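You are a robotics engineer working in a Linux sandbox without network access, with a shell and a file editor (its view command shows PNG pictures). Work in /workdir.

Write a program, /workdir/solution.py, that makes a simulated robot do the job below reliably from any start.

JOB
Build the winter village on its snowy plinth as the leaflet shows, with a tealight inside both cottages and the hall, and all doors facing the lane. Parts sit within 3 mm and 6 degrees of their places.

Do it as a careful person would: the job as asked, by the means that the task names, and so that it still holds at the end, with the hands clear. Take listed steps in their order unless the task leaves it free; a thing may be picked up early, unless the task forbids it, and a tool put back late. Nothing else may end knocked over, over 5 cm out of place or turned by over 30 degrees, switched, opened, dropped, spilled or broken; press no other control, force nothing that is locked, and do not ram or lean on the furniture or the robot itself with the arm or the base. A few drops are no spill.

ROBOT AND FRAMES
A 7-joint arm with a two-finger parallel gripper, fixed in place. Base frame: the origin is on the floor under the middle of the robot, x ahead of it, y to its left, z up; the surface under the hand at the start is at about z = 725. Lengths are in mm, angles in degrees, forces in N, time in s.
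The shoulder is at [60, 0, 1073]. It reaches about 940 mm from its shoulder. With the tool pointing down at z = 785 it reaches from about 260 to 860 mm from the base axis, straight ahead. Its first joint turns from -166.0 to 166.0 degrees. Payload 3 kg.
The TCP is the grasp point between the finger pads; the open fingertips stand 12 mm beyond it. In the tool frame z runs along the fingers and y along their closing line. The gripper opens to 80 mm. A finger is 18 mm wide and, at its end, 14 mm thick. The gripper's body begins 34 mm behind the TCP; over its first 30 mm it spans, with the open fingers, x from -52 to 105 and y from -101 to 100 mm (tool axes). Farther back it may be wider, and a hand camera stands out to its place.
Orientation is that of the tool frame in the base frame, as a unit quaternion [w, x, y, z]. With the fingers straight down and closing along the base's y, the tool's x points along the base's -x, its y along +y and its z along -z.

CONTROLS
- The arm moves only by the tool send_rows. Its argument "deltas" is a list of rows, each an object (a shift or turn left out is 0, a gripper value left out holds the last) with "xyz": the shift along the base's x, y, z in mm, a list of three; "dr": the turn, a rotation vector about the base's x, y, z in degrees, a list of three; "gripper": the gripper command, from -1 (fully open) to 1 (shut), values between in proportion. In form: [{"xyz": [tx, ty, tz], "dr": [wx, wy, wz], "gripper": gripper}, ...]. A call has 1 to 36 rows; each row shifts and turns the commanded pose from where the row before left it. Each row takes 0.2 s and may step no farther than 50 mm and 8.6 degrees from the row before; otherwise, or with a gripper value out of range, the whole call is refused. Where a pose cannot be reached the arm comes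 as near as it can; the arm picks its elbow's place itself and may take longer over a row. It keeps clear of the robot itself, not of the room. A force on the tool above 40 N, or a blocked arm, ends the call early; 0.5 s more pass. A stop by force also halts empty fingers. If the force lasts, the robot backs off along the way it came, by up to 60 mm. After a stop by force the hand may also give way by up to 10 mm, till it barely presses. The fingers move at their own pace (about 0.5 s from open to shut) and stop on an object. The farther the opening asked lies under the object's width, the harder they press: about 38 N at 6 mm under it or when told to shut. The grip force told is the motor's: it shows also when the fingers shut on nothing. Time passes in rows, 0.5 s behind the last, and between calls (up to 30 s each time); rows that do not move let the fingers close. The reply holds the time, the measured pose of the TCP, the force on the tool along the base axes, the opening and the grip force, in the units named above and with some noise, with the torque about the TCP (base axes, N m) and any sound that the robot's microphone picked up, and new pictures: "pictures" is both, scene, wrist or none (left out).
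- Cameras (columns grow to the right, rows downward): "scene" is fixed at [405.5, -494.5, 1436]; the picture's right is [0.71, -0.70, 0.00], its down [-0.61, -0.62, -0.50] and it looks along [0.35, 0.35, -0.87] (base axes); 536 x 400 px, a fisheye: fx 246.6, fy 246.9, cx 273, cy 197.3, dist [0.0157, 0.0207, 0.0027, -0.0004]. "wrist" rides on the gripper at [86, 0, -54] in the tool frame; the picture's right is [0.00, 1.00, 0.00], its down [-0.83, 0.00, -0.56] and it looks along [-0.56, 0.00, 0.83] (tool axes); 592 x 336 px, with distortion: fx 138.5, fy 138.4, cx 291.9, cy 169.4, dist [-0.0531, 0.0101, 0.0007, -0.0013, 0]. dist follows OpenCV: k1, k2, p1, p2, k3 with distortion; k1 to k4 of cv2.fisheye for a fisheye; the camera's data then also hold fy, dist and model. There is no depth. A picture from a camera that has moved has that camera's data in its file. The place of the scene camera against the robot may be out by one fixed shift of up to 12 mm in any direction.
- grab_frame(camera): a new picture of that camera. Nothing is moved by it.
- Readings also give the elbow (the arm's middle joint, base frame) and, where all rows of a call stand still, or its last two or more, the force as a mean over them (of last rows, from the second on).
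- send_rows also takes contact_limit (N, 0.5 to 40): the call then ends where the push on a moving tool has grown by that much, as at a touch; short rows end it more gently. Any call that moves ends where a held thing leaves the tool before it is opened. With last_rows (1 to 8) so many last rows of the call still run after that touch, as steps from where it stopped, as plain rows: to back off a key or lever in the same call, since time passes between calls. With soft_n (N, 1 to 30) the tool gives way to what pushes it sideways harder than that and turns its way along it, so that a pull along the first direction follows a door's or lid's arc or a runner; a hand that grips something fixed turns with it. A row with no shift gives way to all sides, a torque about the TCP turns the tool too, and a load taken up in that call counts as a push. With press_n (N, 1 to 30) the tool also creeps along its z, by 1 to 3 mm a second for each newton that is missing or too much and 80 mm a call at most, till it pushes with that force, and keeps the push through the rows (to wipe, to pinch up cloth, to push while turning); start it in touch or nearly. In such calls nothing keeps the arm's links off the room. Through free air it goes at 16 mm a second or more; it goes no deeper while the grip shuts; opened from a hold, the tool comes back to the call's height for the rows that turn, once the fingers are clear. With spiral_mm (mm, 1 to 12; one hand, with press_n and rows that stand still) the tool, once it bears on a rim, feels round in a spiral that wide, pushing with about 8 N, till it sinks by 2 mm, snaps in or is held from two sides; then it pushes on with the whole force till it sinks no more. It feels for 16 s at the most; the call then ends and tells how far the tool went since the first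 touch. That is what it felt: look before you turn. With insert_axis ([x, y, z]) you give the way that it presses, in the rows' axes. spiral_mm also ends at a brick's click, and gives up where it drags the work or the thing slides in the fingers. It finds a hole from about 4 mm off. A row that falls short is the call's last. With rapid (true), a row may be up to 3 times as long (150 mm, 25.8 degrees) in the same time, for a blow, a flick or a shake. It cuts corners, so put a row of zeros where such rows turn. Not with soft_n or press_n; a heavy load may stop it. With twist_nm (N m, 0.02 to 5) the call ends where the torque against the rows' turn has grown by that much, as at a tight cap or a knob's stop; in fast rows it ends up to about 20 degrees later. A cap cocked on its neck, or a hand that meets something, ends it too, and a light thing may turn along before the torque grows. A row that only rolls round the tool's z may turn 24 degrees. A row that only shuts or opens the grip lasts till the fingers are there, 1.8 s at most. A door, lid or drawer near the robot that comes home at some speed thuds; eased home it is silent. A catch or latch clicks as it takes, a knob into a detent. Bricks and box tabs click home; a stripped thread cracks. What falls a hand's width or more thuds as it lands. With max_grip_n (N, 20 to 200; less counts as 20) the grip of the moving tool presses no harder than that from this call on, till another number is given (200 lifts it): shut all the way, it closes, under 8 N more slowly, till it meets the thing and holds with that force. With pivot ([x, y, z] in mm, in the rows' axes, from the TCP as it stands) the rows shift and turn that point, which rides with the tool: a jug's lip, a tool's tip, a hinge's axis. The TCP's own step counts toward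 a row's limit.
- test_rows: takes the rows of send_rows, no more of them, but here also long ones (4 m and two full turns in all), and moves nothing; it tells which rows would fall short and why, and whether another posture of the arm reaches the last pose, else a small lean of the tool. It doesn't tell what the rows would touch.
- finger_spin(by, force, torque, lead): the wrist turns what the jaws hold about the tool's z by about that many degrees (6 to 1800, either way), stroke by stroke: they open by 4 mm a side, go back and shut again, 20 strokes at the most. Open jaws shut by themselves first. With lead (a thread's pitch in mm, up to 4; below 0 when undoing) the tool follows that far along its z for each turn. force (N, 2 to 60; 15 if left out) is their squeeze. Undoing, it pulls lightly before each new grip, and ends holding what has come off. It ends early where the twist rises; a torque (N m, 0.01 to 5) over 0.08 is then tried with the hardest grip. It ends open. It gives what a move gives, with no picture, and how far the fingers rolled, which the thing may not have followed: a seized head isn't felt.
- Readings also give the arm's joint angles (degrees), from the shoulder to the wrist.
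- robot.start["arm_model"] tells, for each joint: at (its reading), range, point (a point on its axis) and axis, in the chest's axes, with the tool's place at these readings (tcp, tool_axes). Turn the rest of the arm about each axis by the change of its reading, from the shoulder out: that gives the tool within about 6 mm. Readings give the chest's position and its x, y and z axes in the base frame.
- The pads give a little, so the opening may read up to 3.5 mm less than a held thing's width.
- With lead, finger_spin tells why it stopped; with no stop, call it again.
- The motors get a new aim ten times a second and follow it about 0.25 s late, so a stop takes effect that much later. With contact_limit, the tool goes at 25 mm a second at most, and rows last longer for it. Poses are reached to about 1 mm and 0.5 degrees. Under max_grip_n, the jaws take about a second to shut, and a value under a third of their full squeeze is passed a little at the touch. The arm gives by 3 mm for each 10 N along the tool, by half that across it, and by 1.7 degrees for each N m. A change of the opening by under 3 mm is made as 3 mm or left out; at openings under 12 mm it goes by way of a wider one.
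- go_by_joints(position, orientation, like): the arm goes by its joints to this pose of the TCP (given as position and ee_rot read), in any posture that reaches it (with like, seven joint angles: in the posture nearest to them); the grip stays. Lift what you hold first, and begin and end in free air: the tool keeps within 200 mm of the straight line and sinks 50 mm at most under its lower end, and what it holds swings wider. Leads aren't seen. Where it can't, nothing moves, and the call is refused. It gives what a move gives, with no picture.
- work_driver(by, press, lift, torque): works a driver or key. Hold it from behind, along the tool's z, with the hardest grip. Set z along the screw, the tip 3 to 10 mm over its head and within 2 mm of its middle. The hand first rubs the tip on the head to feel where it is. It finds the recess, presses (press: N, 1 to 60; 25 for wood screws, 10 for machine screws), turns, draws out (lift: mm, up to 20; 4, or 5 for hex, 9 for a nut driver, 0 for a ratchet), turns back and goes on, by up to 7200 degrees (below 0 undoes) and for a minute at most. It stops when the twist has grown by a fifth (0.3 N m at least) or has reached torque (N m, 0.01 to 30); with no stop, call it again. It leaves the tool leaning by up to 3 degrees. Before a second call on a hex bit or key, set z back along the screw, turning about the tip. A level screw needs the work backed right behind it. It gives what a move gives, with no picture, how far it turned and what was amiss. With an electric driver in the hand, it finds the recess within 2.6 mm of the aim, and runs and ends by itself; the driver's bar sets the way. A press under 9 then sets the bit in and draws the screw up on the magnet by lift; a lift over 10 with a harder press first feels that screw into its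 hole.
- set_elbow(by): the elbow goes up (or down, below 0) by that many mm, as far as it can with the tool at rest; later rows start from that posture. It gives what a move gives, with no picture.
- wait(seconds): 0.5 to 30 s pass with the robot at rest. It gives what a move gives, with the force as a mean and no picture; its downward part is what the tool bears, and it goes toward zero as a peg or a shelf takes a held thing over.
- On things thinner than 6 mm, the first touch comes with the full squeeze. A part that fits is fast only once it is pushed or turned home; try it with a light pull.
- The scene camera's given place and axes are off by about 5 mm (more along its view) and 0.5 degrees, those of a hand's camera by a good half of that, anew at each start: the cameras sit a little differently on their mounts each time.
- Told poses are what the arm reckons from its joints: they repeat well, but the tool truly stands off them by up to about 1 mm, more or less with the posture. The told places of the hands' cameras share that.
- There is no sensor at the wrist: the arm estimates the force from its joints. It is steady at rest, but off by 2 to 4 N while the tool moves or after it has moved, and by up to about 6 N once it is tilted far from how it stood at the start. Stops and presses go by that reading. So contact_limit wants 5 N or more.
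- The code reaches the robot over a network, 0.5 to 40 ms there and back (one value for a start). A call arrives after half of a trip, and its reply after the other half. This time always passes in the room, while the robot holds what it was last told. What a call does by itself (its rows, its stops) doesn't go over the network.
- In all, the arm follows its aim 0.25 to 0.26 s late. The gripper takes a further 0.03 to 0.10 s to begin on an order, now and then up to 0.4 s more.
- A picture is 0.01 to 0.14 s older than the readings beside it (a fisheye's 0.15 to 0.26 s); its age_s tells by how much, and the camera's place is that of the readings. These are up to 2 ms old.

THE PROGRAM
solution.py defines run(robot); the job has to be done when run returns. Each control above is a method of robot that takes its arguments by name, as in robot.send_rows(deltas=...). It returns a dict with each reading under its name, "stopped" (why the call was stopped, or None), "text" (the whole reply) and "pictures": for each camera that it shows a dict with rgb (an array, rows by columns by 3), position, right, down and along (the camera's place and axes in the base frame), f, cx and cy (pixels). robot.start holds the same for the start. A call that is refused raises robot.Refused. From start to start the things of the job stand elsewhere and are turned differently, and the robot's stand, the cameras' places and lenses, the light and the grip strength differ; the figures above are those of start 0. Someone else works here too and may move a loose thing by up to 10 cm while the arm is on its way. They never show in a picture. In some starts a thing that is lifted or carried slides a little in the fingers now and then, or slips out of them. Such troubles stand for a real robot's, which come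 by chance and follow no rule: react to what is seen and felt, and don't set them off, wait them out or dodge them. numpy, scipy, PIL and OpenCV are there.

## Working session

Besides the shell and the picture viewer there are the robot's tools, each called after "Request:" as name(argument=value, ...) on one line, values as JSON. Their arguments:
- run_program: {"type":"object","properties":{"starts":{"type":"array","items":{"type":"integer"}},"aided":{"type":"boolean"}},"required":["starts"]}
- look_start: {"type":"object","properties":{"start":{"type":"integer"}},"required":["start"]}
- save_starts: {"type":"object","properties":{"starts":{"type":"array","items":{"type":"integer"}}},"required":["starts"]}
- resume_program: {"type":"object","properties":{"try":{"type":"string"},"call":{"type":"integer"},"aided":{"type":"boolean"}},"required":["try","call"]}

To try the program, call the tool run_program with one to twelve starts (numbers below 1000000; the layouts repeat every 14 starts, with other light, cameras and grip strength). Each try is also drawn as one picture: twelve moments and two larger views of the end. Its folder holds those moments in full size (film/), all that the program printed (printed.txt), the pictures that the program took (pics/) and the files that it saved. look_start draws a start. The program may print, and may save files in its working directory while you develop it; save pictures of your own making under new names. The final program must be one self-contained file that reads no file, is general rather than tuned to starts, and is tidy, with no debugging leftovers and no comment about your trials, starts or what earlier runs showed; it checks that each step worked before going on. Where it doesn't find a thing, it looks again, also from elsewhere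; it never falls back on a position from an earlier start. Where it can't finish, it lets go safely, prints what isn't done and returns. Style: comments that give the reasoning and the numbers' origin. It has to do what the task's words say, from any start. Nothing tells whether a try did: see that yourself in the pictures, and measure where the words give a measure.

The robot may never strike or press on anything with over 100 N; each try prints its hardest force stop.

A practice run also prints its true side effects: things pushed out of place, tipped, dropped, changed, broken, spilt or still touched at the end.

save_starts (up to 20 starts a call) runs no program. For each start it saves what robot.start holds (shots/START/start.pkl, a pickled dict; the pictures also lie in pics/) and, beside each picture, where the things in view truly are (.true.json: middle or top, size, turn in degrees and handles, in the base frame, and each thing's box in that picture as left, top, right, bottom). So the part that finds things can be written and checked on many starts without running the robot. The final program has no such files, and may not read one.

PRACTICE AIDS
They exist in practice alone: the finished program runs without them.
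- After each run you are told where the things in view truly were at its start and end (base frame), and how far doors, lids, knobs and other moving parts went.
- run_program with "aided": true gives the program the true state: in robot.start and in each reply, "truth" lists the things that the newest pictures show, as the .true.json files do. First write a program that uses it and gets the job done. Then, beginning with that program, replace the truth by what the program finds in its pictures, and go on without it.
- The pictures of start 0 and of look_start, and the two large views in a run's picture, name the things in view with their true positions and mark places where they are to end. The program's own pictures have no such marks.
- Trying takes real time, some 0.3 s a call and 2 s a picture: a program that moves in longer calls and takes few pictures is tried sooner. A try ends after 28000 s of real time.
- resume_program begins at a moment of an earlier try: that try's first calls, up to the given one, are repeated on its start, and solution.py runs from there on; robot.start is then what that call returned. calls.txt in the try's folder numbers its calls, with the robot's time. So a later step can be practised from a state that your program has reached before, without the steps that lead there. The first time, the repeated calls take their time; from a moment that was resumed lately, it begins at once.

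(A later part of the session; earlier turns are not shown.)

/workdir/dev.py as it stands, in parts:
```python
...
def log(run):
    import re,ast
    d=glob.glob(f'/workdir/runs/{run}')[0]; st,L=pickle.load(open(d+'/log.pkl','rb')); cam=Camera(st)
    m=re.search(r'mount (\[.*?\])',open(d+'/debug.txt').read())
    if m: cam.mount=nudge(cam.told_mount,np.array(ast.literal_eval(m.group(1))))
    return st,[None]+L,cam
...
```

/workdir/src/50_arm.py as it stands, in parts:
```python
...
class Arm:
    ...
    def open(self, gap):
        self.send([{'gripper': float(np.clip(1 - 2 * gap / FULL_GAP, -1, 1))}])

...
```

```bash
cd /workdir && cat src/70_job.py x_stat.py dev.py mk.py sub.py ev.py
```

```text
# ------------------------------------------------------------------------------------- the job

TRIES = 5
TOUCH = 6.0             # N; the force reading wanders by up to 4 while the tool moves
LEAST_EDGES = 0.4       # of a part's edges, 0.6 to 0.9 are found where it stands
SEATED = 2.0            # a part that stops higher than this over its seat stands on the rim
DOOR_SHOWS = 0.45       # about halfway between a plain wall's sign and a front's
OVERHEAD = 325.0        # the TCP's height over the table from which it clears the leaflet


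class Builder:
    """Keeps track of where everything is and takes the leaflet's steps one by one."""

    def __init__(self, robot):
        self.arm = Arm(robot)
        self.table = self.plinth = self.planner = None
        self.loose, self.built = [], {}
        self.held = self.hold = None        # the part in the hand, and its pose in the tool's frame
        self.sightings = {}                 # for each loose part, the views taken since it last moved

    @property
    def things(self):
        return [self.plinth, *self.table.leaflet, *self.built.values(), *self.loose]

    @property
    def level(self):
        return self.plinth.pose[2, 3]

    @property
    def floor(self):
        """Loose parts may be moved, so ways lead over the tallest of them wherever it stands."""
        return self.level + max(step.kind.shape.high[2] for step in STEPS[len(self.built):] or STEPS) + HEADROOM

    # Looking

    def sweep(self):
        """Pictures of all that the arm reaches: one pass near the robot, one farther out."""
        arm, views = self.arm, []
        arm.move(raised(arm.pose, TABLE + OVERHEAD - arm.pose[2, 3]))
        stops = [(azimuth, 450, -80) for azimuth in range(85, -66, -30)]
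        stops += [(azimuth, 600, 90) for azimuth in range(-45, 96, 28)]
        for azimuth, radius, twist in stops:
            place = carry(frame(arm.kinematics.shoulder, azimuth), [radius, 0, 0])
            if arm.swing(tool_frame([*place[:2], TABLE + OVERHEAD], azimuth + twist)):
                views.append(arm.look())
        return views

    def survey(self):
        views = self.sweep()
        self.plinth = Thing(PLINTH, find_plinth(views, TABLE))
        if fit(self.plinth, views, [8, 8, 1, 0.01, 0.01, 3], reaches=(5, 4, 3, 2, 1.3, 1.3), calibrate=True) < 0.5:
            raise Setback('the plinth is not to be seen')
        self.table = Table(self.plinth, views, self.arm.kinematics.shoulder)
        self.table.measure(views)
        if self.table.find_leaflet(views) < 0.2:
            raise Setback('the leaflet is not to be seen')
        self.planner = Planner(self.table, self.arm.kinematics)
        # Only close views from several sides and leans tell the camera's place from the plinth's.
        for side, twist, lean in ((-1, 170, 0), (-1, 90, -25), (0, 0, -35), (1, -80, -25), (1, -80, 15)):
            spot = carry(frame(self.plinth.pose[:3, 3], yaw_of(self.table.pose)), [110 * side, 0, 160])
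            views += self.look_from([tool_frame(spot, self.arm.kinematics.azimuth(spot) + twist, lean)])
        fit(self.plinth, views, [2, 2, 2, 0.01, 0.01, 1], reaches=(3, 2, 1.3, 1.3, 1.3), calibrate=True)
        self.table.pose[2, 3] = self.level
        self.planner = Planner(self.table, self.arm.kinematics)
        self.take_stock([step.kind for step in STEPS], views)

    def take_stock(self, kinds, views, around=None):
        """Seeks loose parts in views; returns the kinds that are still missing."""
        kinds = list(kinds)
        for part in self.table.find_parts(kinds, views, self.things, around):
            kinds.remove(part.kind)
            self.loose.append(part)
            self.sightings[part] = list(views)
        return kinds

    def look_from(self, poses):
        """A list with the view from the first of poses that the hand gets to; empty if there is none."""
        for pose in poses:
            if self.planner.room(pose, self.arm.gap, self.things) > 0.9 and self.travel(pose):
                return [self.arm.look()]
        return []

    def seek(self, kinds, around, views):
        """Finds parts that have left their place: in views, then from above it, then all over the table."""
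        kinds = self.take_stock(kinds, views, around)
        for twist in (-60, 60, 180) if kinds else ():
            yaw = self.arm.kinematics.azimuth(around) + twist
            views = views + self.look_from(
                tool_frame([*(around + pull * unit(self.arm.kinematics.shoulder - around))[:2], self.level + 200], yaw)
                for pull in (0, 80, 160, 240))
        kinds = kinds and self.take_stock(kinds, views, around)
        if kinds:
            self.take_stock(kinds, views + self.sweep())

    def check_loose(self, view):
        """Tells whether the loose parts near a view are where they were; if not, finds them anew."""
        gone = []
        for part in self.loose:
            self.sightings[part].append(view)
            others = [thing for thing in self.things if thing is not part]
            if part.distance_to(view.tool[:3, 3]) < 220 and in_sight(view, part, others) > 0.6:
                trial = Thing(part.kind, part.pose)
                if fit(trial, [view], upright(part.kind, 3, 4), others, reaches=(4, 3, 2, 1.3)) < LEAST_EDGES:
                    gone.append(part)
                elif trial.distance_to(part.middle) > 3:
                    part.pose = trial.pose
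        self.loose = [part for part in self.loose if part not in gone]
        for part in gone:
            self.seek([part.kind], part.middle, [view])
        return not gone

    def find_door(self, part):
        """Turns the part's pose so that its door looks along its -y, looking at walls as needed."""
        turns = set(range(0, 360, part.kind.period))
        for _ in range(len(turns) + 1):
            signs = door_signs(part, self.sightings[part], self.things)
            doors = [turn for turn in signs if signs[turn] > DOOR_SHOWS]
            unseen = sorted(turns - set(signs))
            if len(doors) == 1:
                break
            views = self.look_from(
                frame(part.pose[:3, 3], yaw_of(part.pose) + turn + aside)
                @ tool_frame([0, part.shape.low[1] - back, part.shape.high[2] + 50], 90, lean)
                for aside in (0, 35, -35) for back, lean in ((50, 0), (0, 0), (-40, 25)) for turn in doors or unseen)
            if not views:
                # Where only one wall cannot be looked at, the door has to be there.
                doors = doors or unseen
                break
            if not self.check_loose(views[0]):
                return False
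        if len(doors) != 1:
            raise Setback('its door is not to be seen')
        part.pose = part.pose @ frame(yaw=doors[0])
        return True

    def register(self, view, others):
        """The correction that takes the built things to where a view has them, as the arm stands now."""
        seen = Thing(PLINTH, self.plinth.pose)
        others = [thing for thing in others if thing is not self.plinth]
        if fit(seen, [view], [2, 2, 0.8, 0.1, 0.1, 0.4], others, reaches=(4, 2.5, 1.5, 1.3)) < 0.4:
            raise Setback('the plinth is not where it was')
        return seen.pose @ invert(self.plinth.pose)

    # Moving

    def travel(self, goal):
        """Takes the hand and what it holds to goal; tells whether there is a way."""
        pieces = hand_at(frame(), self.arm.gap) + ([Thing(self.held.kind, self.hold)] if self.held else [])
        legs = self.planner.route(self.arm.pose, goal, pieces, [self.plinth, *self.built.values()], self.floor)
        if legs:
            self.arm.follow(legs, goal)
        return bool(legs)

    def hover(self, tool, part):
        """The pose straight over tool in which the hand stands clear above a part and all loose ones."""
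        lowest = min(piece.corners[:, 2].min() for piece in hand_at(tool, FULL_GAP))
        return raised(tool, max(part.corners[:, 2].max() + HEADROOM, self.floor) - lowest)

    def choose(self, step, failed):
        """The loose part that is easiest to take for a step, with the plan for it."""
        for _ in range(TRIES):
            parts = [part for part in self.loose if part.kind is step.kind]
            if not parts:
                if self.take_stock([step.kind], self.sweep()):
                    raise Setback('it is not to be seen')
            elif not step.kind.front or self.find_door(parts[0]):
                plans = [(self.planner.plan(part, self.seat(step), self.things, failed), part) for part in parts]
                plans = [entry for entry in plans if entry[0]]
                if not plans:
                    raise Setback('the hand has no room or reach to take it')
                return max(plans, key=lambda entry: entry[0].merit)
        raise Setback('it does not stay in one place')

    def pick(self, part, plan):
        """Takes a part. Tells False, with the hand over it, if a close look finds things moved."""
        arm, planned = self.arm, part.pose
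        if not self.travel(self.hover(part.pose @ plan.grip, part)):
            raise Setback('there is no way to it')
        arm.open(opening(plan.width))
        above = arm.look()
        if not self.check_loose(above):
            return False
        fit(part, [above], upright(part.kind, 3, 3), self.things)
        tool, others = part.pose @ plan.grip, [thing for thing in self.things if thing is not part]
        if part.distance_to(carry(planned, part.shape.middle)) > 10 or self.planner.room(tool, arm.gap, others) <= 0:
            return False
        # Fast through what the look has shown to be free, then by feel.
        arm.move(self.hover(tool, part), raised(tool, part.corners[:, 2].max() + 15 - tool[2, 3] + 12))
        arm.move(raised(tool, arm.pose[2, 3] - tool[2, 3]), tool, contact_limit=TOUCH)
        beside = arm.look()
        # The two heights together tell the part's distance from its offset.
        if fit(part, [above, beside], [2, 2, 0.7, 0.01, 0.01, 2 if part.kind.period else 0.01], others) < 0.3:
            raise Setback('it is not between the fingers')
        arm.settle(part.pose @ plan.grip, within=1.0)
        arm.shut()
        if not -5 < arm.gap - plan.width < 2:
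            raise Setback(f'the fingers stop at {arm.gap:.0f} mm, not at {plan.width}')
        # The pads have centred the part between them and turned it to lie along them.
        self.loose.remove(part)
        self.held, self.hold = part, invert(plan.grip)
        self.hold[[0, 2], 3] = (invert(arm.pose) @ part.pose)[[0, 2], 3]
        return True

    def seat(self, step):
        if step.on:
            support = self.built[step.on]
            return raised(support.pose, support.shape.high[2] - step.kind.depth)
        return self.plinth.pose @ frame([step.x, step.y, PLINTH_TOP - step.kind.depth])

    def check_hold(self, view):
        """Follows the part if it has slid in the fingers."""
        self.held.pose = view.tool @ self.hold

    def place(self, step, plan):
        arm, part, seat = self.arm, self.held, self.seat(step)
        # Walls have to come down over their tealight's flame.
        inside = [thing.corners[:, 2].max() - seat[2, 3] for thing in self.built.values()
                  if thing.kind is TEALIGHT and thing.distance_to(seat[:3, 3]) < 5]
        if not self.travel(raised(seat @ plan.turn @ invert(self.hold), max([part.kind.depth, *inside]) + 10)):
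            raise Setback('there is no way to its seat')
        for height in (part.kind.depth + 3, None):
            view = arm.look()
            self.check_hold(view)
            tool = self.register(view, self.things + [part]) @ seat @ plan.turn @ invert(self.hold)
            arm.settle(raised(tool, arm.pose[2, 3] - tool[2, 3]), within=1.5 if height else 0.55)
            if height:
                arm.move(raised(tool, height), contact_limit=TOUCH)
        arm.send(arm.rows_along([raised(tool, -1.5)], pace=2.5), contact_limit=TOUCH)
        if arm.pose[2, 3] - tool[2, 3] > SEATED:
            arm.send([{}] * 3, press_n=10, spiral_mm=3, insert_axis=[0, 0, -1])
        if arm.pose[2, 3] - tool[2, 3] > SEATED:
            raise Setback('it does not go into its seat')
        arm.open(opening(plan.width))
        self.held = None
        part.pose = seat @ plan.turn
        arm.move(self.hover(arm.pose, part))
        view = arm.look()
        shift = self.register(view, self.things + [part])
        part.pose = shift @ part.pose
        fit(part, [view], upright(part.kind, 1, 1), self.things)
        part.pose = invert(shift) @ part.pose
        self.built[step.name] = part

    def take(self, step):
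        for _ in range(TRIES):
            plan, part = self.choose(step, [])
            if self.pick(part, plan):
                return self.place(step, plan)
        raise Setback('it does not stay in one place')

    def build(self):
        self.survey()
        for step in STEPS:
            self.take(step)


def run(robot):
    Builder(robot).build()
import pickle, traceback, time
np.set_printoptions(suppress=True,precision=1,linewidth=200)
DBG=open('debug.txt','w')
def dbg(*a): print(*a,file=DBG,flush=True)
NAMES={'snowy plinth':PLINTH,'battery tealight':TEALIGHT,'red cottage':RED,'blue cottage':BLUE,'short snowy roof':SHORT_ROOF,'long snowy roof':LONG_ROOF,'cream church hall':HALL,'cream church tower':TOWER,'brown belfry':BELFRY,'teal spire':SPIRE,'green wooden fir':FIR,'black lamp post':LAMP,'brown picket fence':FENCE,'winter village leaflet':LEAFLET}
class Spy:
    def __init__(s,robot): s.r=robot; s.start=robot.start; s.Refused=robot.Refused; s.log=[]; s.n=0; s.tag=''
    def __getattr__(s,name):
        def call(**k):
            r=getattr(s.r,name)(**k); s.n+=1
            if name!='test_rows':
                s.log.append((name,dict(k,tag=s.tag),r))
                extra=[l for l in r['text'].split('\n') if l.split(':')[0] not in ('t','position','ee_rot','wrist_force','wrist_torque','finger_gap','finger_force','joint angles','elbow','chest position','chest axes','truth') and 'pics/' not in l and 'joints allow' not in l and not l.startswith('truth') and 'mean' not in l and 'stops so far' not in l and not l.startswith('stopped')]
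                if (r['stopped'] and 'as was asked' not in r['stopped']) or extra: dbg('   [',s.n,name,'t',r['t'],(r['stopped'] or '')[:70],extra,r['position'],r['wrist_force'],r['finger_gap'],']')
            return r
        return call
def lean(p): return round(np.degrees(np.arcsin((frame(yaw=-yaw_of(p))@p)[0,2])))
def true_of(reply,thing,far=40):
    c=[t for t in reply.get('truth',[]) if NAMES.get(t['name']) is thing.kind]
    if not c: return None
    t=min(c,key=lambda t:np.linalg.norm(np.array(t['centre'])-thing.middle))
    return t if np.linalg.norm(np.array(t['centre'])-thing.middle)<far else None
def err(reply,thing):
    t=true_of(reply,thing)
    if t is None: return 'no truth'
    P=360 if thing.kind.front else thing.kind.period
    return f"err {thing.middle[:2]-t['centre'][:2]} z {thing.pose[2,3]-t['foot_top_z'][0]:.1f} yaw {((yaw_of(thing.pose)-t['yaw']+P/2)%P-P/2 if P else 0):.1f} tilt {t['tilt']}"
def wrapm(name,after):
    f=getattr(Builder,name)
    def g(self,*a,**k):
        r=f(self,*a,**k); after(self,r,*a); return r
    setattr(Builder,name,g)
wrapm('survey',lambda b,r:dbg('survey',len(b.loose),'level',round(b.level,2),'mount',step_between(b.arm.camera.told_mount,b.arm.camera.mount).round(2).tolist(),'plinth',err(b.arm.reply,b.plinth)))
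def picked(b,r,part,plan):
    dbg(f' pick {part.kind.name} call {b.arm.robot.n} t {b.arm.reply["t"]} {r} merit {plan.merit:.2f} lean {lean(plan.grip)} h {plan.grip[2,3]:.0f} gap {b.arm.gap} of {plan.width}')
    if r:
        b.arm.robot.tag='ref'; b.arm.look(); b.arm.robot.tag=''
wrapm('pick',picked)
wrapm('place',lambda b,r,step,plan:dbg(f' placed {step.name} call {b.arm.robot.n} t {b.arm.reply["t"]} off',step_between(b.seat(step),b.built[step.name].pose)[:3],err(b.arm.reply,b.built[step.name])))
wrapm('seek',lambda b,r,kinds,around,views:dbg('   SEEK',[k.name for k in kinds],around,len(b.loose),'now',b.loose[-1].middle,'call',b.arm.robot.n))
def check_hold(b,view):
    b.held.pose=view.tool@b.hold; t=true_of(b.arm.reply,b.held)
    b.arm.robot.log[-1][1].update(tag='hold',hold=b.hold.copy(),kind=b.held.kind.name)
    if t:
        d=b.held.middle-t['centre']; d[2]=b.held.pose[2,3]-t['foot_top_z'][0]
        if np.abs(d).max()>1.8 or t['tilt']>0:
            dbg('   SLID',b.held.kind.name,'call',b.arm.robot.n,err(b.arm.reply,b.held),'gap',b.arm.gap,'tool yaw',round(yaw_of(view.tool)),t['centre'],t['foot_top_z'])
            b.held.pose=nudge(b.held.pose,-d); b.hold=invert(view.tool)@b.held.pose
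Builder.check_hold=check_hold
def build(b):
    b.survey(); arm=b.arm
    for step in STEPS:
        if step.on and step.on not in b.built: continue
        for attempt in range(3):
            try: b.take(step); break
            except Setback as e:
                dbg('SETBACK',step.name,e,'call',arm.robot.n,'t',arm.reply['t'],arm.reply['position'],arm.gap)
                part=b.held
                if part is None:
                    arm.open(min(80,arm.gap+8)); arm.move(raised(arm.pose,max(0,b.level+150-arm.pose[2,3])))
                    if 'room' in str(e): break
                    continue
                part.pose=arm.pose@b.hold; dbg('  held at',part.middle); b.held=None
                arm.open(min(80,arm.gap+10)); arm.robot.tag='drop'; arm.look()
                arm.move(raised(arm.pose,max(0,b.level+170-arm.pose[2,3]))); arm.look()
                for tw in (-60,60): b.look_from([tool_frame([*part.middle[:2],b.level+170],arm.kinematics.azimuth(part.middle)+tw)])
                arm.robot.tag=''
                t=true_of(arm.reply,part,250); dbg('  landed',t)
                if t and t['tilt']<2 and t['foot_top_z'][0]<727:
                    b.loose.append(p:=Thing(part.kind,frame([*t['centre'][:2],b.level],t['yaw']))); b.sightings[p]=[]
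                else: break
def run(robot):
    spy=Spy(robot); t0=time.process_time(); b=Builder(spy)
    try: build(b)
    except Exception: traceback.print_exc(file=DBG)
    print('cpu',round(time.process_time()-t0),'built',len(b.built),'calls',spy.n)
    pickle.dump((robot.start,spy.log),open('log.pkl','wb')); DBG.close()
import pickle,glob,time,mk
exec(mk.source())
np.set_printoptions(suppress=True,precision=2,linewidth=200)
NAMES={'snowy plinth':PLINTH,'battery tealight':TEALIGHT,'red cottage':RED,'blue cottage':BLUE,'short snowy roof':SHORT_ROOF,'long snowy roof':LONG_ROOF,'cream church hall':HALL,'cream church tower':TOWER,'brown belfry':BELFRY,'teal spire':SPIRE,'green wooden fir':FIR,'black lamp post':LAMP,'brown picket fence':FENCE,'winter village leaflet':LEAFLET}
LOGS=sorted(glob.glob('/workdir/runs/01[23]_*/log.pkl'))
def truths(replies):
    T=[]
    for r in replies:
        for t in r.get('truth',[]):
            if t['name'] in NAMES:
                th=Thing(NAMES[t['name']],frame([*t['centre'][:2],t['foot_top_z'][0]+.3],t['yaw']))
                if not any(o.kind is th.kind and o.distance_to(th.pose[:3,3])<5 for o in T): T.append(th)
    return T
def load(f):
    st,L=pickle.load(open(f,'rb')); cam=Camera(st)
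    return st,[View(cam,r) for r in L],truths([st]+L)
def overlay(v,things,k=2,others=None,crop=None):
    im=cv2.resize((v.light[...,::-1]**(.8/2.2)*255).clip(0,255).astype(np.uint8),None,fx=k,fy=k,interpolation=cv2.INTER_CUBIC)
    for t in things:
        P=carry(t.pose,edges_in(v,t,things if others is None else others)[:,:3])
        for p in v.project(P): cv2.circle(im,tuple((((p+.5)*k-.5)*16).astype(int)),10,(255,0,255),-1,cv2.LINE_AA,4)
    if crop is not None:
        c=np.clip(v.project(crop[0]).astype(int),crop[1],[592-crop[1],336-crop[1]]); im=im[(c[1]-crop[1])*k:(c[1]+crop[1])*k,(c[0]-crop[1])*k:(c[0]+crop[1])*k]
    return im[::-1,::-1].copy()
def tile(ims,n,name='a'):
    ims=list(ims)
    while len(ims)%n: ims.append(ims[0]*0)
    cv2.imwrite(f'/workdir/v/{name}.png',np.vstack([np.hstack(ims[i:i+n]) for i in range(0,len(ims),n)]))
def log(run):
    import re,ast
    d=glob.glob(f'/workdir/runs/{run}')[0]; st,L=pickle.load(open(d+'/log.pkl','rb')); cam=Camera(st)
    m=re.search(r'mount (\[.*?\])',open(d+'/debug.txt').read())
    if m: cam.mount=nudge(cam.told_mount,np.array(ast.literal_eval(m.group(1))))
    return st,[None]+L,cam
def show(L,a,b,name=None,near=None):
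    for i in range(a,b+1):
        n,k,r=L[i]; T=[t for t in r.get('truth',[]) if name and name in t['name'] and (near is None or np.linalg.norm(np.array(t['centre'][:2])-near)<130)] if r['pictures'] else []
        print(i,n[:4],'PIC' if r['pictures'] else '',k.get('contact_limit',''),r['t'],r['position'],round(yaw_of(told_pose(r))),r['wrist_force'],r['finger_gap'],(r['stopped'] or '')[:30],[(t['centre'],t['yaw'],t['tilt']) for t in T])
import sys,glob
files=sorted(glob.glob('/workdir/src/*.py'))
def source(upto='99'): return ''.join(open(f).read() for f in files if f.split('/')[-1][:2]<=upto)
if __name__=='__main__':
    s=source(sys.argv[2] if len(sys.argv)>2 else '99')
    if len(sys.argv)>1 and sys.argv[1]!='-': s+='\n\n'+open(sys.argv[1]).read()
    open('/workdir/solution.py','w').write(s)
def sub(f,a,b):
    f=f if '/' in f or f.endswith('.py') else __import__('glob').glob(f'/workdir/src/{f}*')[0]
    s=open(f).read(); assert s.count(a)==1,(f,a[:60],s.count(a)); open(f,'w').write(s.replace(a,b))
import sys,glob,re
for d in sorted(glob.glob(f'runs/{sys.argv[1]}*')):
    try: L=open(d+'/debug.txt').read().split('\n')
    except Exception: print(d,'no debug'); continue
    print('==',d[5:],len(L),'| last:',L[-2][:70] if len(L)>1 else '')
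    for l in L:
        if 'SLID' in l:
            z=float(re.search(r' z (\S+)',l).group(1)); t=int(re.search(r'tilt (\d+)',l).group(1))
            if abs(z)>1.7 or t>2: print(l[:l.index('tool yaw')])
        elif l.startswith('SETBACK'): print(l.replace('; the commanded pose is now the measured one','')[:150])
        elif 'landed' in l or 'SEEK' in l or 'Error' in l or 'held at' in l: print(l.replace("'",'')[:150])
        elif 'passed its limit' in l or 'blocked' in l: print(l[:90])
        elif 'since the first touch' in l: print(l[:100])
        elif l.startswith('survey') and not l.startswith('survey 18'): print(l[:20])
```

```bash
cd /workdir && ls runs | tail -30 && ls runs/018_start32 && ls v | head -50 && cat t12.py t5.py
```

```text
012_start18
012_start19
012_start20
012_start21
012_start22
012_start23
012_start24
012_start25
013_start26
013_start27
014_start0
015_start0
016_start1
017_start1
017_start4
017_start5
018_start28
018_start29
018_start30
018_start31
018_start32
018_start33
018_start34
018_start35
018_start36
018_start37
018_start39
018_start40
019_start32
020_start32
calls.txt
debug.txt
film
film.png
log.pkl
pics
printed.txt
solution.py
a.png
b.png
c.png
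hand.png
m_scene0.png
m_scene1.png
m_scene2.png
m_wrist0.png
m_wrist1.png
m_wrist2.png
parts14.pkl
parts15.pkl
parts16.pkl
parts17.pkl
parts18.pkl
parts19.pkl
parts20.pkl
parts21.pkl
parts22.pkl
parts23.pkl
parts24.pkl
parts25.pkl
parts26.pkl
parts27.pkl
s4_scene.png
s4_wrist.png
import sys
exec(open('t5.py').read().split("if __name__")[0])
KINDS={s.kind.name:s.kind for s in STEPS}
def lean(p): return round(np.degrees(np.arcsin((frame(yaw=-yaw_of(p))@p)[0,2])))
for f in LOGS[int(sys.argv[1])::2]:
    V,T,pl,tb=setup(f); st,_=pickle.load(open(f,'rb')); K=Kinematics(st); P=Planner(tb,K)
    b=Builder.__new__(Builder); b.plinth,b.table,b.planner,b.built=pl,tb,P,{}
    b.loose=[Thing(KINDS[n],p) for n,p in pickle.load(open(f'v/parts{f[23:25]}.pkl','rb'))]
    at=tool_frame([500,0,1000],0); s=''; t0=time.time(); tr=0
    for step in STEPS:
        plans=[(P.plan(p,b.seat(step),b.things),p) for p in b.loose if p.kind is step.kind]
        ok=[e for e in plans if e[0]]
        if not ok:
            part=plans[0][1]; s+=f' {step.kind.name[:3]}:NONE(r{part.distance_to(K.shoulder):.0f})'; b.loose.remove(part); part.pose=b.seat(step); b.built[step.name]=part; continue
        plan,part=max(ok,key=lambda e:e[0].merit)
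        t1=time.time()
        h=b.hover(part.pose@plan.grip,part); fl=lambda:725+max([p.shape.high[2] for p in b.loose],default=0)+20
        r1=P.route(at,h,hand_at(frame(),60),[pl,*b.built.values()],fl())
        b.loose.remove(part); g=raised(b.seat(step)@plan.turn@plan.grip,42 if step.kind in(RED,BLUE,HALL) else 17)
        r2=P.route(part.pose@plan.grip,g,hand_at(frame(),plan.width)+[Thing(part.kind,invert(plan.grip))],[pl,*b.built.values()],fl())
        tr+=time.time()-t1
        part.pose=b.seat(step)@plan.turn; b.built[step.name]=part; at=b.hover(part.pose@plan.grip,part)
        lack=grips(step.kind)[0].merit-plan.merit
        s+=f' {step.kind.name[:3]}'+(f':{lack:.1f}' if lack>.15 else '')+(f'/L{lean(plan.grip)}' if lean(plan.grip) else '')+('/W' if plan.width==76 else '')+('' if r1 else '/R1!')+(f'' if r2 else '/R2!')+(f'/z{r2[0][0][2,3]-725-plan.grip[2,3]:.0f}' if r2 and r2[0][0][2,3]-725-plan.grip[2,3]>150 else '')
    print(f[14:25],round(time.time()-t0),round(tr),s,flush=True)
import sys
exec(open('dev.py').read())
ST=pickle.load(open('state.pkl','rb'))
def setup(f):
    st,V,T=load(f); V=V[:12]; m,pp,tp,ts,lp=ST[f]; V[0].camera.mount=m; pl=Thing(PLINTH,pp); tb=Table(pl,V,np.array([60,0,1073.])); tb.pose,tb.size,tb.leaflet=tp,ts,[Thing(LEAFLET,lp)]
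    return V,T,pl,tb
if __name__=='__main__':
  for f in LOGS[int(sys.argv[1])::2]:
    V,T,pl,tb=setup(f); t0=time.time()
    F=tb.find_parts([s.kind for s in STEPS],V,[pl,*tb.leaflet])
    s=''
    for t in sorted(F,key=lambda t:t.kind.name):
        m=[o for o in T if o.kind is t.kind and o.distance_to(t.pose[:3,3])<12]
        if m:
            d=step_between(m[0].pose,t.pose); P=t.kind.period; a=abs((d[5]+P/2)%P-P/2) if P else 0; e=np.linalg.norm(d[:2])
            s+=f' {t.kind.name[:3]} {t.merit:.2f}'+(f'!{e:.0f}/{a:.0f}' if e>3 or a>3 else '')
        else: s+=f' {t.kind.name[:3]} {t.merit:.2f}'+('?' if t.kind in (LAMP,FENCE) else '!!!')
    rest=[(m,t) for m,t in tb.entries if not any(overlap(t,o) for o in F)]; m,t=max(rest,key=lambda e:e[0])
    print(f[14:25],len(F),round(time.time()-t0),s,'| next',t.kind.name,round(m,2))
```

View /workdir/start0/pics/000_scene.png

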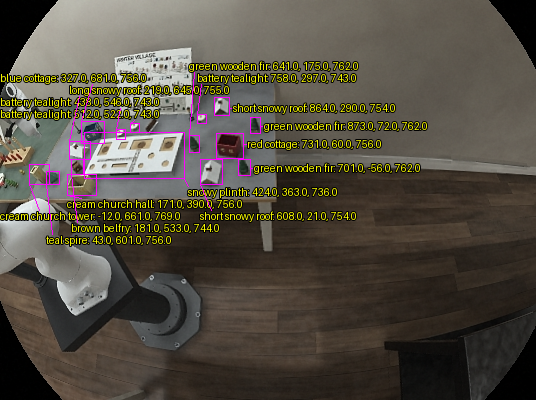

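View /workdir/runs/018_start32/film.png

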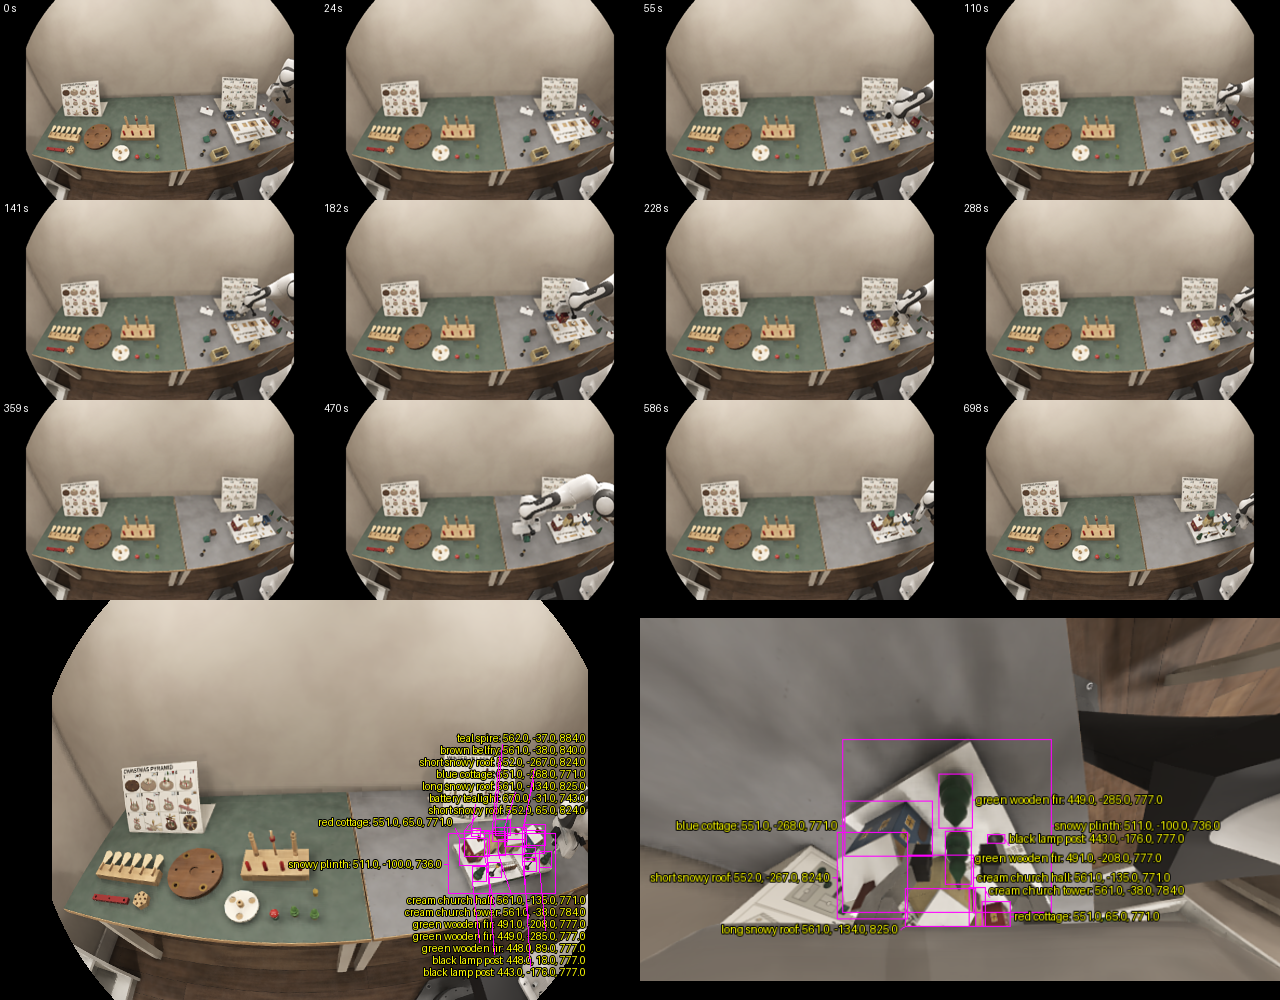

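```bash
cd /workdir && python ev.py 018 | cut -c1-170 | head -70
```

```text
== 018_start28 156 | last:  placed right fir call 429 t 807.8 off [-0.1  1.2 -0. ] err [-0.9  1.2
   SEEK [short roof] [865.2 290.6 754.2] 16 now [864.2 289.7 754.2] call 85
SETBACK red cottage's roof stopped in row 6: the held thing left the tool call 178 t 348.3 [599.5, 20.0, 883.2] 0.0
  held at [600.1  20.5 863.1]
  landed {name: short snowy roof, centre: [602.0, 17.0, 754.0], size: [64.0, 82.0, 59.0], yaw: 131.0, tilt: 0, foot_top_z: [725.0, 784.0]}
SETBACK fence the hand has no room or reach to take it call 324 t 612.8 [407.5, 451.7, 953.1] 53.1
   [ 335 send_rows t 640.0 stopped in row 1: the force on the tool passed its limit at 40 
   SLID fir call 380 err [ 0.  -0.2] z 4.3 yaw 0.0 tilt 0 gap 19.5 
== 018_start29 53 | last:  placed right fir call 405 t 719.4 off [ 0.   1.2 -0. ] err [-0.4  0.7
SETBACK spire the fingers stop at 0 mm, not at 41 call 270 t 492.7 [408.6, 761.4, 748.7] 0.0
SETBACK spire a pose is out of reach call 280 t 515.1 [396.2, 734.1, 853.2] 52.6
SETBACK spire a pose is out of reach call 283 t 518.6 [395.8, 732.6, 918.9] 60.8
== 018_start30 58 | last:  placed right fir call 374 t 673.2 off [ 0.4 -0.8 -0. ] err [-0.5 -0.1
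SETBACK hall's tealight the hand has no room or reach to take it call 62 t 126.3 [372.0, -260.8, 844.5] 50.2
SETBACK blue cottage's tealight the hand has no room or reach to take it call 64 t 128.9 [371.9, -260.9, 874.7] 58.2
SETBACK blue cottage stopped in row 5: the held thing left the tool call 122 t 232.5 [582.6, 151.4, 893.2] 0.0
  held at [582.6 151.3 872.6]
  landed {name: blue cottage, centre: [600.0, 117.0, 756.0], size: [58.0, 76.0, 62.0], yaw: -21.0, tilt: 0, foot_top_z: [725.0, 787.0]}
SETBACK blue cottage its door is not to be seen call 140 t 264.2 [568.3, 35.1, 836.5] 10.0
SETBACK blue cottage its door is not to be seen call 148 t 274.6 [568.5, 35.0, 836.3] 18.0
== 018_start31 80 | last:  placed right fir call 392 t 766.7 off [-0.1  1.2  0. ] err [-0.7  0.8
SETBACK red cottage's tealight stopped in row 6: the held thing left the tool call 55 t 123.0 [344.0, -325.3, 782.5] 0.0
  held at [ 344.1 -325.1  774.6]
  landed {name: battery tealight, centre: [344.0, -325.0, 753.0], size: [38.0, 38.0, 36.0], yaw: -156.0, tilt: 0, foot_top_z: [735.0, 771.0]}
SETBACK hall's tealight the hand has no room or reach to take it call 66 t 142.9 [343.9, -325.4, 894.8] 9.9
SETBACK blue cottage's tealight the hand has no room or reach to take it call 68 t 145.2 [343.9, -325.3, 894.8] 18.1
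SETBACK red cottage a pose is out of reach call 74 t 155.3 [553.5, -638.8, 852.4] 26.0
SETBACK red cottage a pose is out of reach call 78 t 158.8 [553.6, -638.8, 853.0] 34.0
SETBACK red cottage a pose is out of reach call 82 t 162.3 [553.7, -639.0, 853.0] 42.0
SETBACK spire stopped in row 17: the held thing left the tool call 222 t 429.6 [551.0, 104.2, 912.3] 0.0
  held at [542.2  93.2 912.3]
  landed {name: teal spire, centre: [541.0, 149.0, 757.0], size: [41.0, 41.0, 62.0], yaw: -32.0, tilt: 39, foot_top_z: [720.0, 794.0]}
SETBACK fence stopped in row 23: the held thing left the tool call 245 t 478.1 [451.2, -199.4, 862.5] 10.6
  held at [ 456.7 -199.7  857.3]
  landed None
   SEEK [red cottage] [ 643.5 -632.5  755.5] 5 now [ 642.6 -631.4  755.5] call 343
   SEEK [red cottage] [ 642.6 -631.4  755.5] 5 now [ 642.4 -630.9  755.5] call 346
   SEEK [red cottage] [ 642.4 -630.9  755.5] 5 now [ 642.3 -630.9  755.5] call 349
   SEEK [red cottage] [ 642.3 -630.9  755.5] 5 now [ 645.  -631.7  755.5] call 352
   SEEK [red cottage] [ 645.  -631.7  755.5] 5 now [ 643.2 -630.8  755.5] call 355
SETBACK right fir it does not stay in one place call 355 t 690.4 [719.3, -541.6, 834.4] 32.5
   SEEK [red cottage] [ 643.2 -630.8  755.5] 5 now [ 642.3 -630.7  755.5] call 360
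SETBACK right fir a pose is out of reach call 367 t 719.3 [607.4, -592.5, 841.5] 32.5
== 018_start32 56 | last:  placed right fir call 393 t 698.2 off [ 0.3  1.  -0. ] err [0.5 1.2] 
SETBACK blue cottage's tealight the hand has no room or reach to take it call 81 t 156.1 [561.1, -133.9, 844.8] 49.6
== 018_start33 11 | last:    [ 98 send_rows t 185.4 stopped in row 7: the force on the tool chan
== 018_start34 10 | last:  placed red cottage call 107 t 195.8 off [-0.1 -0.4 -0. ] err [-0.1  0
SETBACK blue cottage's tealight the hand has no room or reach to take it call 84 t 158.4 [521.9, 314.1, 845.9] 50.0
== 018_start35 64 | last:  placed right fir call 418 t 763.0 off [-0.1  0.6 -0. ] err [0.2 1.1] 
   SLID fir call 369 err [ 1.2 -0.1] z 3.3 yaw 0.0 tilt 2 gap 19.5 
   SLID fir call 389 err [-2.  -1.1] z 5.0 yaw 0.0 tilt 3 gap 19.2 
   SLID fir call 392 err [ 0.2 -0.1] z 0.0 yaw 0.0 tilt 3 gap 19.2 
== 018_start36 133 | last:  placed right fir call 399 t 729.5 off [-0.4  0.4 -0. ] err [-0.4 -0.6
SETBACK fence the hand has no room or reach to take it call 289 t 536.5 [425.1, 337.5, 953.4] 52.9
   [ 321 send_rows t 594.7 stopped in row 1: the force on the tool passed its limit at 40 
== 018_start37 417 | last:  placed right fir call 442 t 813.9 off [ 0.8  0.1 -0. ] err [2. 1.] z 
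   SLID tealight call 54 err [ 1.2 -0.1] z 2.2 yaw 0.0 tilt 0 gap 36.2 
   [ 59 send_rows t 130.9 stopped in row 3: it sank and bears again, or is held from two sides; the 
   [ 79 send_rows t 159.5 stopped in row 1: the force on the tool passed its limit at 40 N
SETBACK blue cottage's tealight the fingers stop at 0 mm, not at 38 call 89 t 174.2 [648.4, 201.3, 750.9] 0.0
   SEEK [tealight] [648.4 202.  742.9] 16 now [582.2 238.2 742.9] call 94
   SLID fir call 435 err [1.6 0.5] z 2.1 yaw 0.0 tilt 0 gap 19.7 
   [ 439 send_rows t 810.4 None ['the tool went since the first touch: [0.0, 1.7, -2.9]', 'stops so 
== 018_start39 13 | last:    SLID hall call 116 err [0.3 0.6] z -0.3 yaw -0.3 tilt 1 gap 57.6 to
SETBACK blue cottage's tealight the hand has no room or reach to take it call 80 t 153.7 [380.5, 278.2, 844.8] 50.6
== 018_start40 8 | last: SETBACK blue cottage's tealight the hand has no room or reach to take 
SETBACK blue cottage's tealight the hand has no room or reach to take it call 83 t 164.7 [517.2, 77.0, 844.3] 50.0
```

```bash
cd /workdir && cat x_elbow.py | head -40; ls runs; for d in runs/01[4-7]*; do grep -l set_elbow $d/calls.txt; done; grep -c . runs/018_start32/calls.txt; python - <<'E'
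exec(open('dev.py').read())
st,L,cam=log('018_start28')
print(L[178][2]['text'][:900])
print({k:v for k,v in L[178][2].items() if k not in ('text','pictures','truth')})
st,L,cam=log('018_start29')
print([l for l in L[280][2]['text'].split('\n') if 'reach' in l or 'short' in l], L[280][2].keys())
st,L,cam=log('018_start37')
print(L[59][2]['text'][:900]);print(L[439][2]['text'][:700])
E
```

```text
np.set_printoptions(suppress=True,precision=1,linewidth=200)
def run(robot):
    a=Arm(robot)
    def pol(az,r,z,rel,lean=0): return tool_frame(carry(frame([60,0,0],az),[r,0,z]),az+rel,lean)
    a.move(raised(a.pose,1060-a.pose[2,3]))
    cur=np.array([a.kinematics.azimuth(a.pose[:3,3]),540,1060,-78,0])
    for tgt in [(0,500,1050,-90,0),(70,450,1050,180,0),(-30,600,1050,-100,0),(60,450,1050,90,30),(-30,450,1050,190,-30),(40,500,1050,0,0)]:
        tgt=np.array(tgt,float)
        ok=a.move(*[pol(*(cur+(tgt-cur)*t)) for t in np.linspace(0,1,25)[1:]]); cur=tgt
        q=a.kinematics.posture(pol(*tgt))
        print(tgt,ok,'\n  rows ',a.joints,a.reply['elbow'],step_between(pol(*tgt),a.pose),'\n  mine ',q)
        if not ok: print(a.reply['text'][:400])
        t=a.reply['t']; a.reply=robot.set_elbow(by=100)
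        print('  elbow',a.joints,a.reply['elbow'],step_between(pol(*tgt),a.pose),round(a.reply['t']-t,1))
    print(a.reply['text'])
    r=robot.test_rows(deltas=[{'xyz':[0,0,-100]},{'xyz':[600,0,0]}]); print(r)
002_start1
003_start4
004_start4
005_start18
006_start4
007_start4
008_start4
009_start9
010_start0
010_start1
011_start0
011_start1
011_start2
011_start3
011_start4
011_start5
011_start6
012_start14
012_start15
012_start16
012_start17
012_start18
012_start19
012_start20
012_start21
012_start22
012_start23
012_start24
012_start25
013_start26
013_start27
014_start0
015_start0
016_start1
017_start1
017_start4
017_start5
018_start28
018_start29
018_start30
018_start31
018_start32
018_start33
018_start34
018_start35
018_start36
018_start37
018_start39
018_start40
019_start32
020_start32
runs/014_start0/calls.txt
393
t: 348.3
position: [599.5, 20.0, 883.2]
ee_rot: [0.0, -0.346, 0.938, -0.001]
wrist_force: [0.8, 0.2, -0.5]
wrist_torque: [0.08, 0.16, -0.07]
finger_gap: 0.0
finger_force: 21.2
joint angles: [5.8, 15.3, -3.6, 129.5, 1.6, 35.2, -39.5]
elbow: [223.0, 11.0, 1355.9]
joints allow a turn about the tool's z of: [190.0, -210.0]
chest position: [0.1, -0.0, 1072.9]
chest axes: [[1.0, 0.0, 0.0001], [0.0, 1.0, 0.0], [-0.0001, 0.0, 1.0]]
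heard: thud
stopped in row 6: the held thing left the tool; the commanded pose is now the measured one
{'stopped': 'stopped in row 6: the held thing left the tool; the commanded pose is now the measured one', 't': 348.3, 'position': [599.5, 20.0, 883.2], 'ee_rot': [0.0, -0.346, 0.938, -0.001], 'wrist_force': [0.8, 0.2, -0.5], 'wrist_torque': [0.08, 0.16, -0.07], 'finger_gap': 0.0, 'finger_force': 21.2, 'joint angles': [5.8, 15.3, -3.6, 129.5, 1.6, 35.2, -39.5], 'elbow': [223.0, 11.0, 1355.9], "joints allow a turn about the tool's z of": [190.0, -210.0], 'chest position': [0.1, -0.0, 1072.9], 'chest axes': [[1.0, 0.0, 0.0001], [0.0, 1.0, 0.0], [-0.0001, 0.0, 1.0]], 'heard': 'thud', 'stopped in row 6': 'the held thing left the tool; the commanded pose is now the measured one'}
['out of reach, approached as far as the arm can: row 1 (row 1: the arm is stretched; short by 40.0 mm and 0.0 degrees)'] dict_keys(['stopped', 'text', 't', 'position', 'ee_rot', 'wrist_force', 'wrist_torque', 'finger_gap', 'finger_force', 'joint angles', 'elbow', 'out of reach, approached as far as the arm can', "joints allow a turn about the tool's z of", 'chest position', 'chest axes', 'truth', 'pictures'])
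t: 130.9
position: [497.8, 148.2, 763.6]
ee_rot: [0.001, 0.5, 0.866, 0.009]
wrist_force: [-0.7, 0.7, 1.5]
mean force: [-4.13, 0.11, 7.26]
wrist_torque: [-0.05, -0.01, 0.15]
finger_gap: 36.2
finger_force: 25.9
joint angles: [16.5, 24.7, 1.8, 142.7, -1.1, 11.8, 79.1]
elbow: [257.9, 61.0, 1326.0]
joints allow a turn about the tool's z of: [90.0, -330.0]
the tool went since the first touch: [-0.8, -1.5, 0.7]
chest position: [-0.1, 0.0, 1073.0]
chest axes: [[1.0, 0.0, 0.0001], [0.0, 1.0, 0.0], [-0.0001, 0.0, 1.0]]
stopped in row 3: it sank and bears again, or is held from two sides; the commanded pose is now the measured one
t: 810.4
position: [384.3, -195.6, 799.8]
ee_rot: [0.092, -0.485, 0.868, 0.043]
wrist_force: [-3.2, -2.9, 8.4]
mean force: [-2.34, 0.11, 6.63]
wrist_torque: [-0.06, 0.0, 0.13]
finger_gap: 19.9
finger_force: 27.2
joint angles: [-27.7, 10.9, -0.5, 155.8, 45.1, 16.5, -130.4]
elbow: [184.1, -66.0, 1367.9]
joints allow a turn about the tool's z of: [260.0, -160.0]
the tool went since the first touch: [0.0, 1.7, -2.9]
chest position: [-0.1, -0.1, 1073.0]
chest axes: [[1.0, 0.0, 0.0001], [0.0, 1.0, 0.0], [-0.0001, 0.0, 1.0]]
stops so far: 1, the hardest at 40 N
```

```bash
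cd /workdir && cut -c1-200 runs/014_start0/printed.txt | head -32; cat x_near.py | head -30; cut -c1-200 runs/015_start0/printed.txt | head -30
```

```text
[   0.  500. 1050.  -90.    0.] True 
  rows  [ 36.9  -8.4 -36.  129.6  -5.5  57.3  94.2] [105.1, -27.0, 1395.0] [ 0.2 -0.4  0.4  0.2  0.  -0. ] 
  mine  [ -0.   -6.7  -0.  129.7  -0.   57.1  90. ]
  elbow [ 36.9  -8.3 -35.9 129.5  -5.7  57.3  94.3] [105.0, -26.2, 1395.2] [ 0.2  0.1  0.3  0.2  0.  -0. ] 0.8
[  70.  450. 1050.  180.    0.] True 
  rows  [ 102.   -17.8  -30.6  138.5  -10.9   57.6 -171.5] [107.0, -20.0, 1396.1] [-0.   0.1  0.2 -0.2 -0.1  0. ] 
  mine  [  70.   -15.3   -0.   138.7   -0.    56.6 -180. ]
  elbow [ 102.   -17.8  -30.6  138.5  -10.8   57.6 -171.4] [107.0, -20.0, 1396.1] [-0.   0.1  0.2 -0.2 -0.1 -0.1] 0.8
[ -30.  600. 1050. -100.    0.] True 
  rows  [ 33.1  26.7 -71.8 107.3  27.9  66.9  81.6] [241.1, 23.9, 1343.8] [-0.2 -0.8 -0.4  0.4  0.2 -0.3] 
  mine  [-30.    9.9  -0.  108.9  -0.   61.1 100. ]
  elbow [ -7.3  11.1 -24.2 108.6   5.3  61.7  96.4] [189.1, -51.1, 1369.1] [-0.1 -0.6 -0.2  0.3  0.1 -0.1] 1.8
[  60.  450. 1050.   90.   30.] True 
  rows  [  56.6  -12.2   -6.8  136.7   31.3   64.7 -115.6] [75.2, 6.1, 1398.9] [-0.4 -0.3  0.3 -0.2 -0.1 -0.3] 
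  mine  [  47.7  -12.     1.7  136.5   33.1   65.6 -117.3]
  elbow [  56.6  -12.2   -6.8  136.7   31.3   64.8 -115.5] [76.0, 5.8, 1398.9] [-0.1 -0.4  0.3 -0.2  0.1 -0.4] 0.9
[ -30.  450. 1050.  190.  -30.] True 
  rows  [  11.5  -34.7  -48.3  156.7  -44.2   23.7 -160.9] [-60.2, -86.8, 1363.9] [-0.   0.2 -0.6 -0.1  0.1  0.3] 
  mine  None
  elbow [ -13.7  -26.8  -19.   159.4   -7.1   17.  -187. ] [-17.0, -9.0, 1390.1] [ 0.1 -0.  -0.2 -0.1  0.3  0.1] 1.5
[  40.  500. 1050.    0.    0.] True 
  rows  [-18.9 -12.6  56.8 129.5  12.2  58.   -9.3] [59.0, 72.9, 1391.0] [-0.   0.1 -0.3 -0.1 -0.1  0.1] 
  mine  [ 40.   -6.7  -0.  129.7   0.   57.1   0. ]
  elbow [ 14.5  -7.5  25.  129.7   3.6  57.   -3. ] [83.1, 42.0, 1396.0] [-0.1  0.2 -0.3 -0.1 -0.1  0.3] 1.5
t: 65.7
position: [442.9, 321.6, 1049.7]
ee_rot: [0.001, -0.345, 0.939, -0.001]
wrist_force: [-0.3, 0.7, -0.1]
wrist_torque: [-0.3, -0.04, 0.07]
finger_gap: 80.0
finger_force: 0.1
joint angles: [14.5, -7.5, 25.0, 129.7, 3.6, 57.0, -3.0]
np.set_printoptions(suppress=True,precision=1,linewidth=200)
def run(robot):
    a=Arm(robot)
    def pol(az,r,z,rel,lean=0): return tool_frame(carry(frame([60,0,0],az),[r,0,z]),az+rel,lean)
    a.move(raised(a.pose,1060-a.pose[2,3]))
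    for az,rel,lean in ((-45,0,0),(-45,90,0),(-45,180,0),(-45,-90,0),(-45,0,24),(-45,30,35)):
        print('---',az,rel,lean,a.swing(pol(az,560,1000,rel,lean)))
        a.send(a.rows_along([pol(az,560,890,rel,lean)]))
        for r,z in ((420,890),(340,890),(300,890),(260,890),(260,780),(260,890),(220,890),(220,780),(220,890),(420,890)):
            ok=a.send(a.rows_along([pol(az,r,z,rel,lean)]))
            print(r,z,ok,a.joints,np.array(a.reply['elbow']),np.abs(step_between(pol(az,r,z,rel,lean),a.pose)).max().round(1))
            if not ok: break
        a.send(a.rows_along([pol(az,560,950,rel,lean)]))
--- -45 0 0 True
420 890 True [-40.8  -2.1  -4.2 152.9  -1.1  29.    1.2] [ 110.  -51. 1392.] 0.6
340 890 True [-43.9 -14.3  -1.5 166.9  -0.4  27.3   0.3] [  60.    -3.1 1399.9] 0.8
300 890 True [-43.9 -21.8  -1.5 173.6  -0.9  28.6   0.1] [  28.9   27.  1397.1] 0.4
260 890 True [-100.3  -84.4   81.8  173.7   81.3   85.   -48.8] [ 196.1  294.1 1116.1] 0.7
260 780 True [-107.5  -78.8  110.2  170.2  108.1   75.3  -52.9] [ 229.1  276.9 1107.1] 1.0
260 890 True [-100.4  -82.6   81.2  173.5   80.3   83.6  -49.3] [ 197.2  292.1 1125.9] 0.6
220 890 False [-101.7  -97.4   85.1  173.8   85.9   98.   -50.6] [ 203.8  291.  1039.1] 26.2
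--- -45 90 0 True
420 890 True [-43.4  -1.7  -1.6 152.5  -0.7  29.2 -89.2] [ 112.   -52.  1391.2] 1.1
340 890 True [-43.3 -14.4  -2.  166.8  -1.7  27.6 -88.6] [  59.    -2.9 1400. ] 0.4
300 890 True [-43.1 -22.2  -2.6 173.9  -1.6  28.2 -89. ] [  25.8   27.1 1397. ] 0.7
260 890 True [ -99.7  -78.3   79.8  173.9   78.7   79.5 -138.9] [ 191.8  287.9 1152.1] 0.5
260 780 True [-109.3  -75.7  109.5  169.7  106.7   72.8 -144.5] [ 237.   270.  1124.2] 1.1
260 890 True [-100.3  -84.1   81.7  173.7   80.8   84.8 -138.8] [ 195.9  293.  1117.8] 0.4
220 890 False [-101.6  -96.4   84.9  173.7   85.4   96.8 -140. ] [ 204.1  292.1 1044.8] 26.9
--- -45 180 0 True
420 890 True [ -43.7   -1.8   -1.2  152.8   -0.3   28.7 -179.8] [ 110.9  -51.  1391. ] 1.1
340 890 True [ -43.4  -14.5   -1.8  166.8   -1.1   27.8 -179.2] [  59.1   -1.9 1400.1] 0.7
300 890 True [ -43.4  -21.8   -2.1  173.6   -1.8   28.3 -178.8] [  28.1   26.2 1396.9] 0.7
260 890 False [   0.3  -44.   -62.9  173.8  -57.6   47.3 -142.3] [-131.9  -74.  1326.1] 10.5
--- -45 -90 0 True
420 890 True [-42.5  -2.   -2.7 152.8   0.7  28.9  89. ] [ 110.   -50.8 1392.3] 0.5
340 890 True [-42.9 -14.3  -2.5 166.8  -1.5  27.6  91.2] [  59.2   -4.1 1399.9] 0.6
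300 890 True [-43.1 -21.7  -2.3 173.7  -2.   28.   91.2] [  28.1   25.  1397. ] 0.7
260 890 True [-100.1  -83.1   81.2  173.9   80.6   83.8   41.1] [ 195.   293.1 1123.9] 0.6
260 780 True [-107.8  -79.5  110.   169.9  107.9   76.2   37.2] [ 230.   277.  1102.9] 1.1
260 890 True [-100.7  -86.    82.1  173.7   81.8   86.8   40.7] [ 199.1  294.  1106. ] 0.4
220 890 False [-101.6  -98.5   85.4  173.9   86.3   98.8   39.7] [ 203.9  290.1 1033.1] 26.7
--- -45 0 24 True
```

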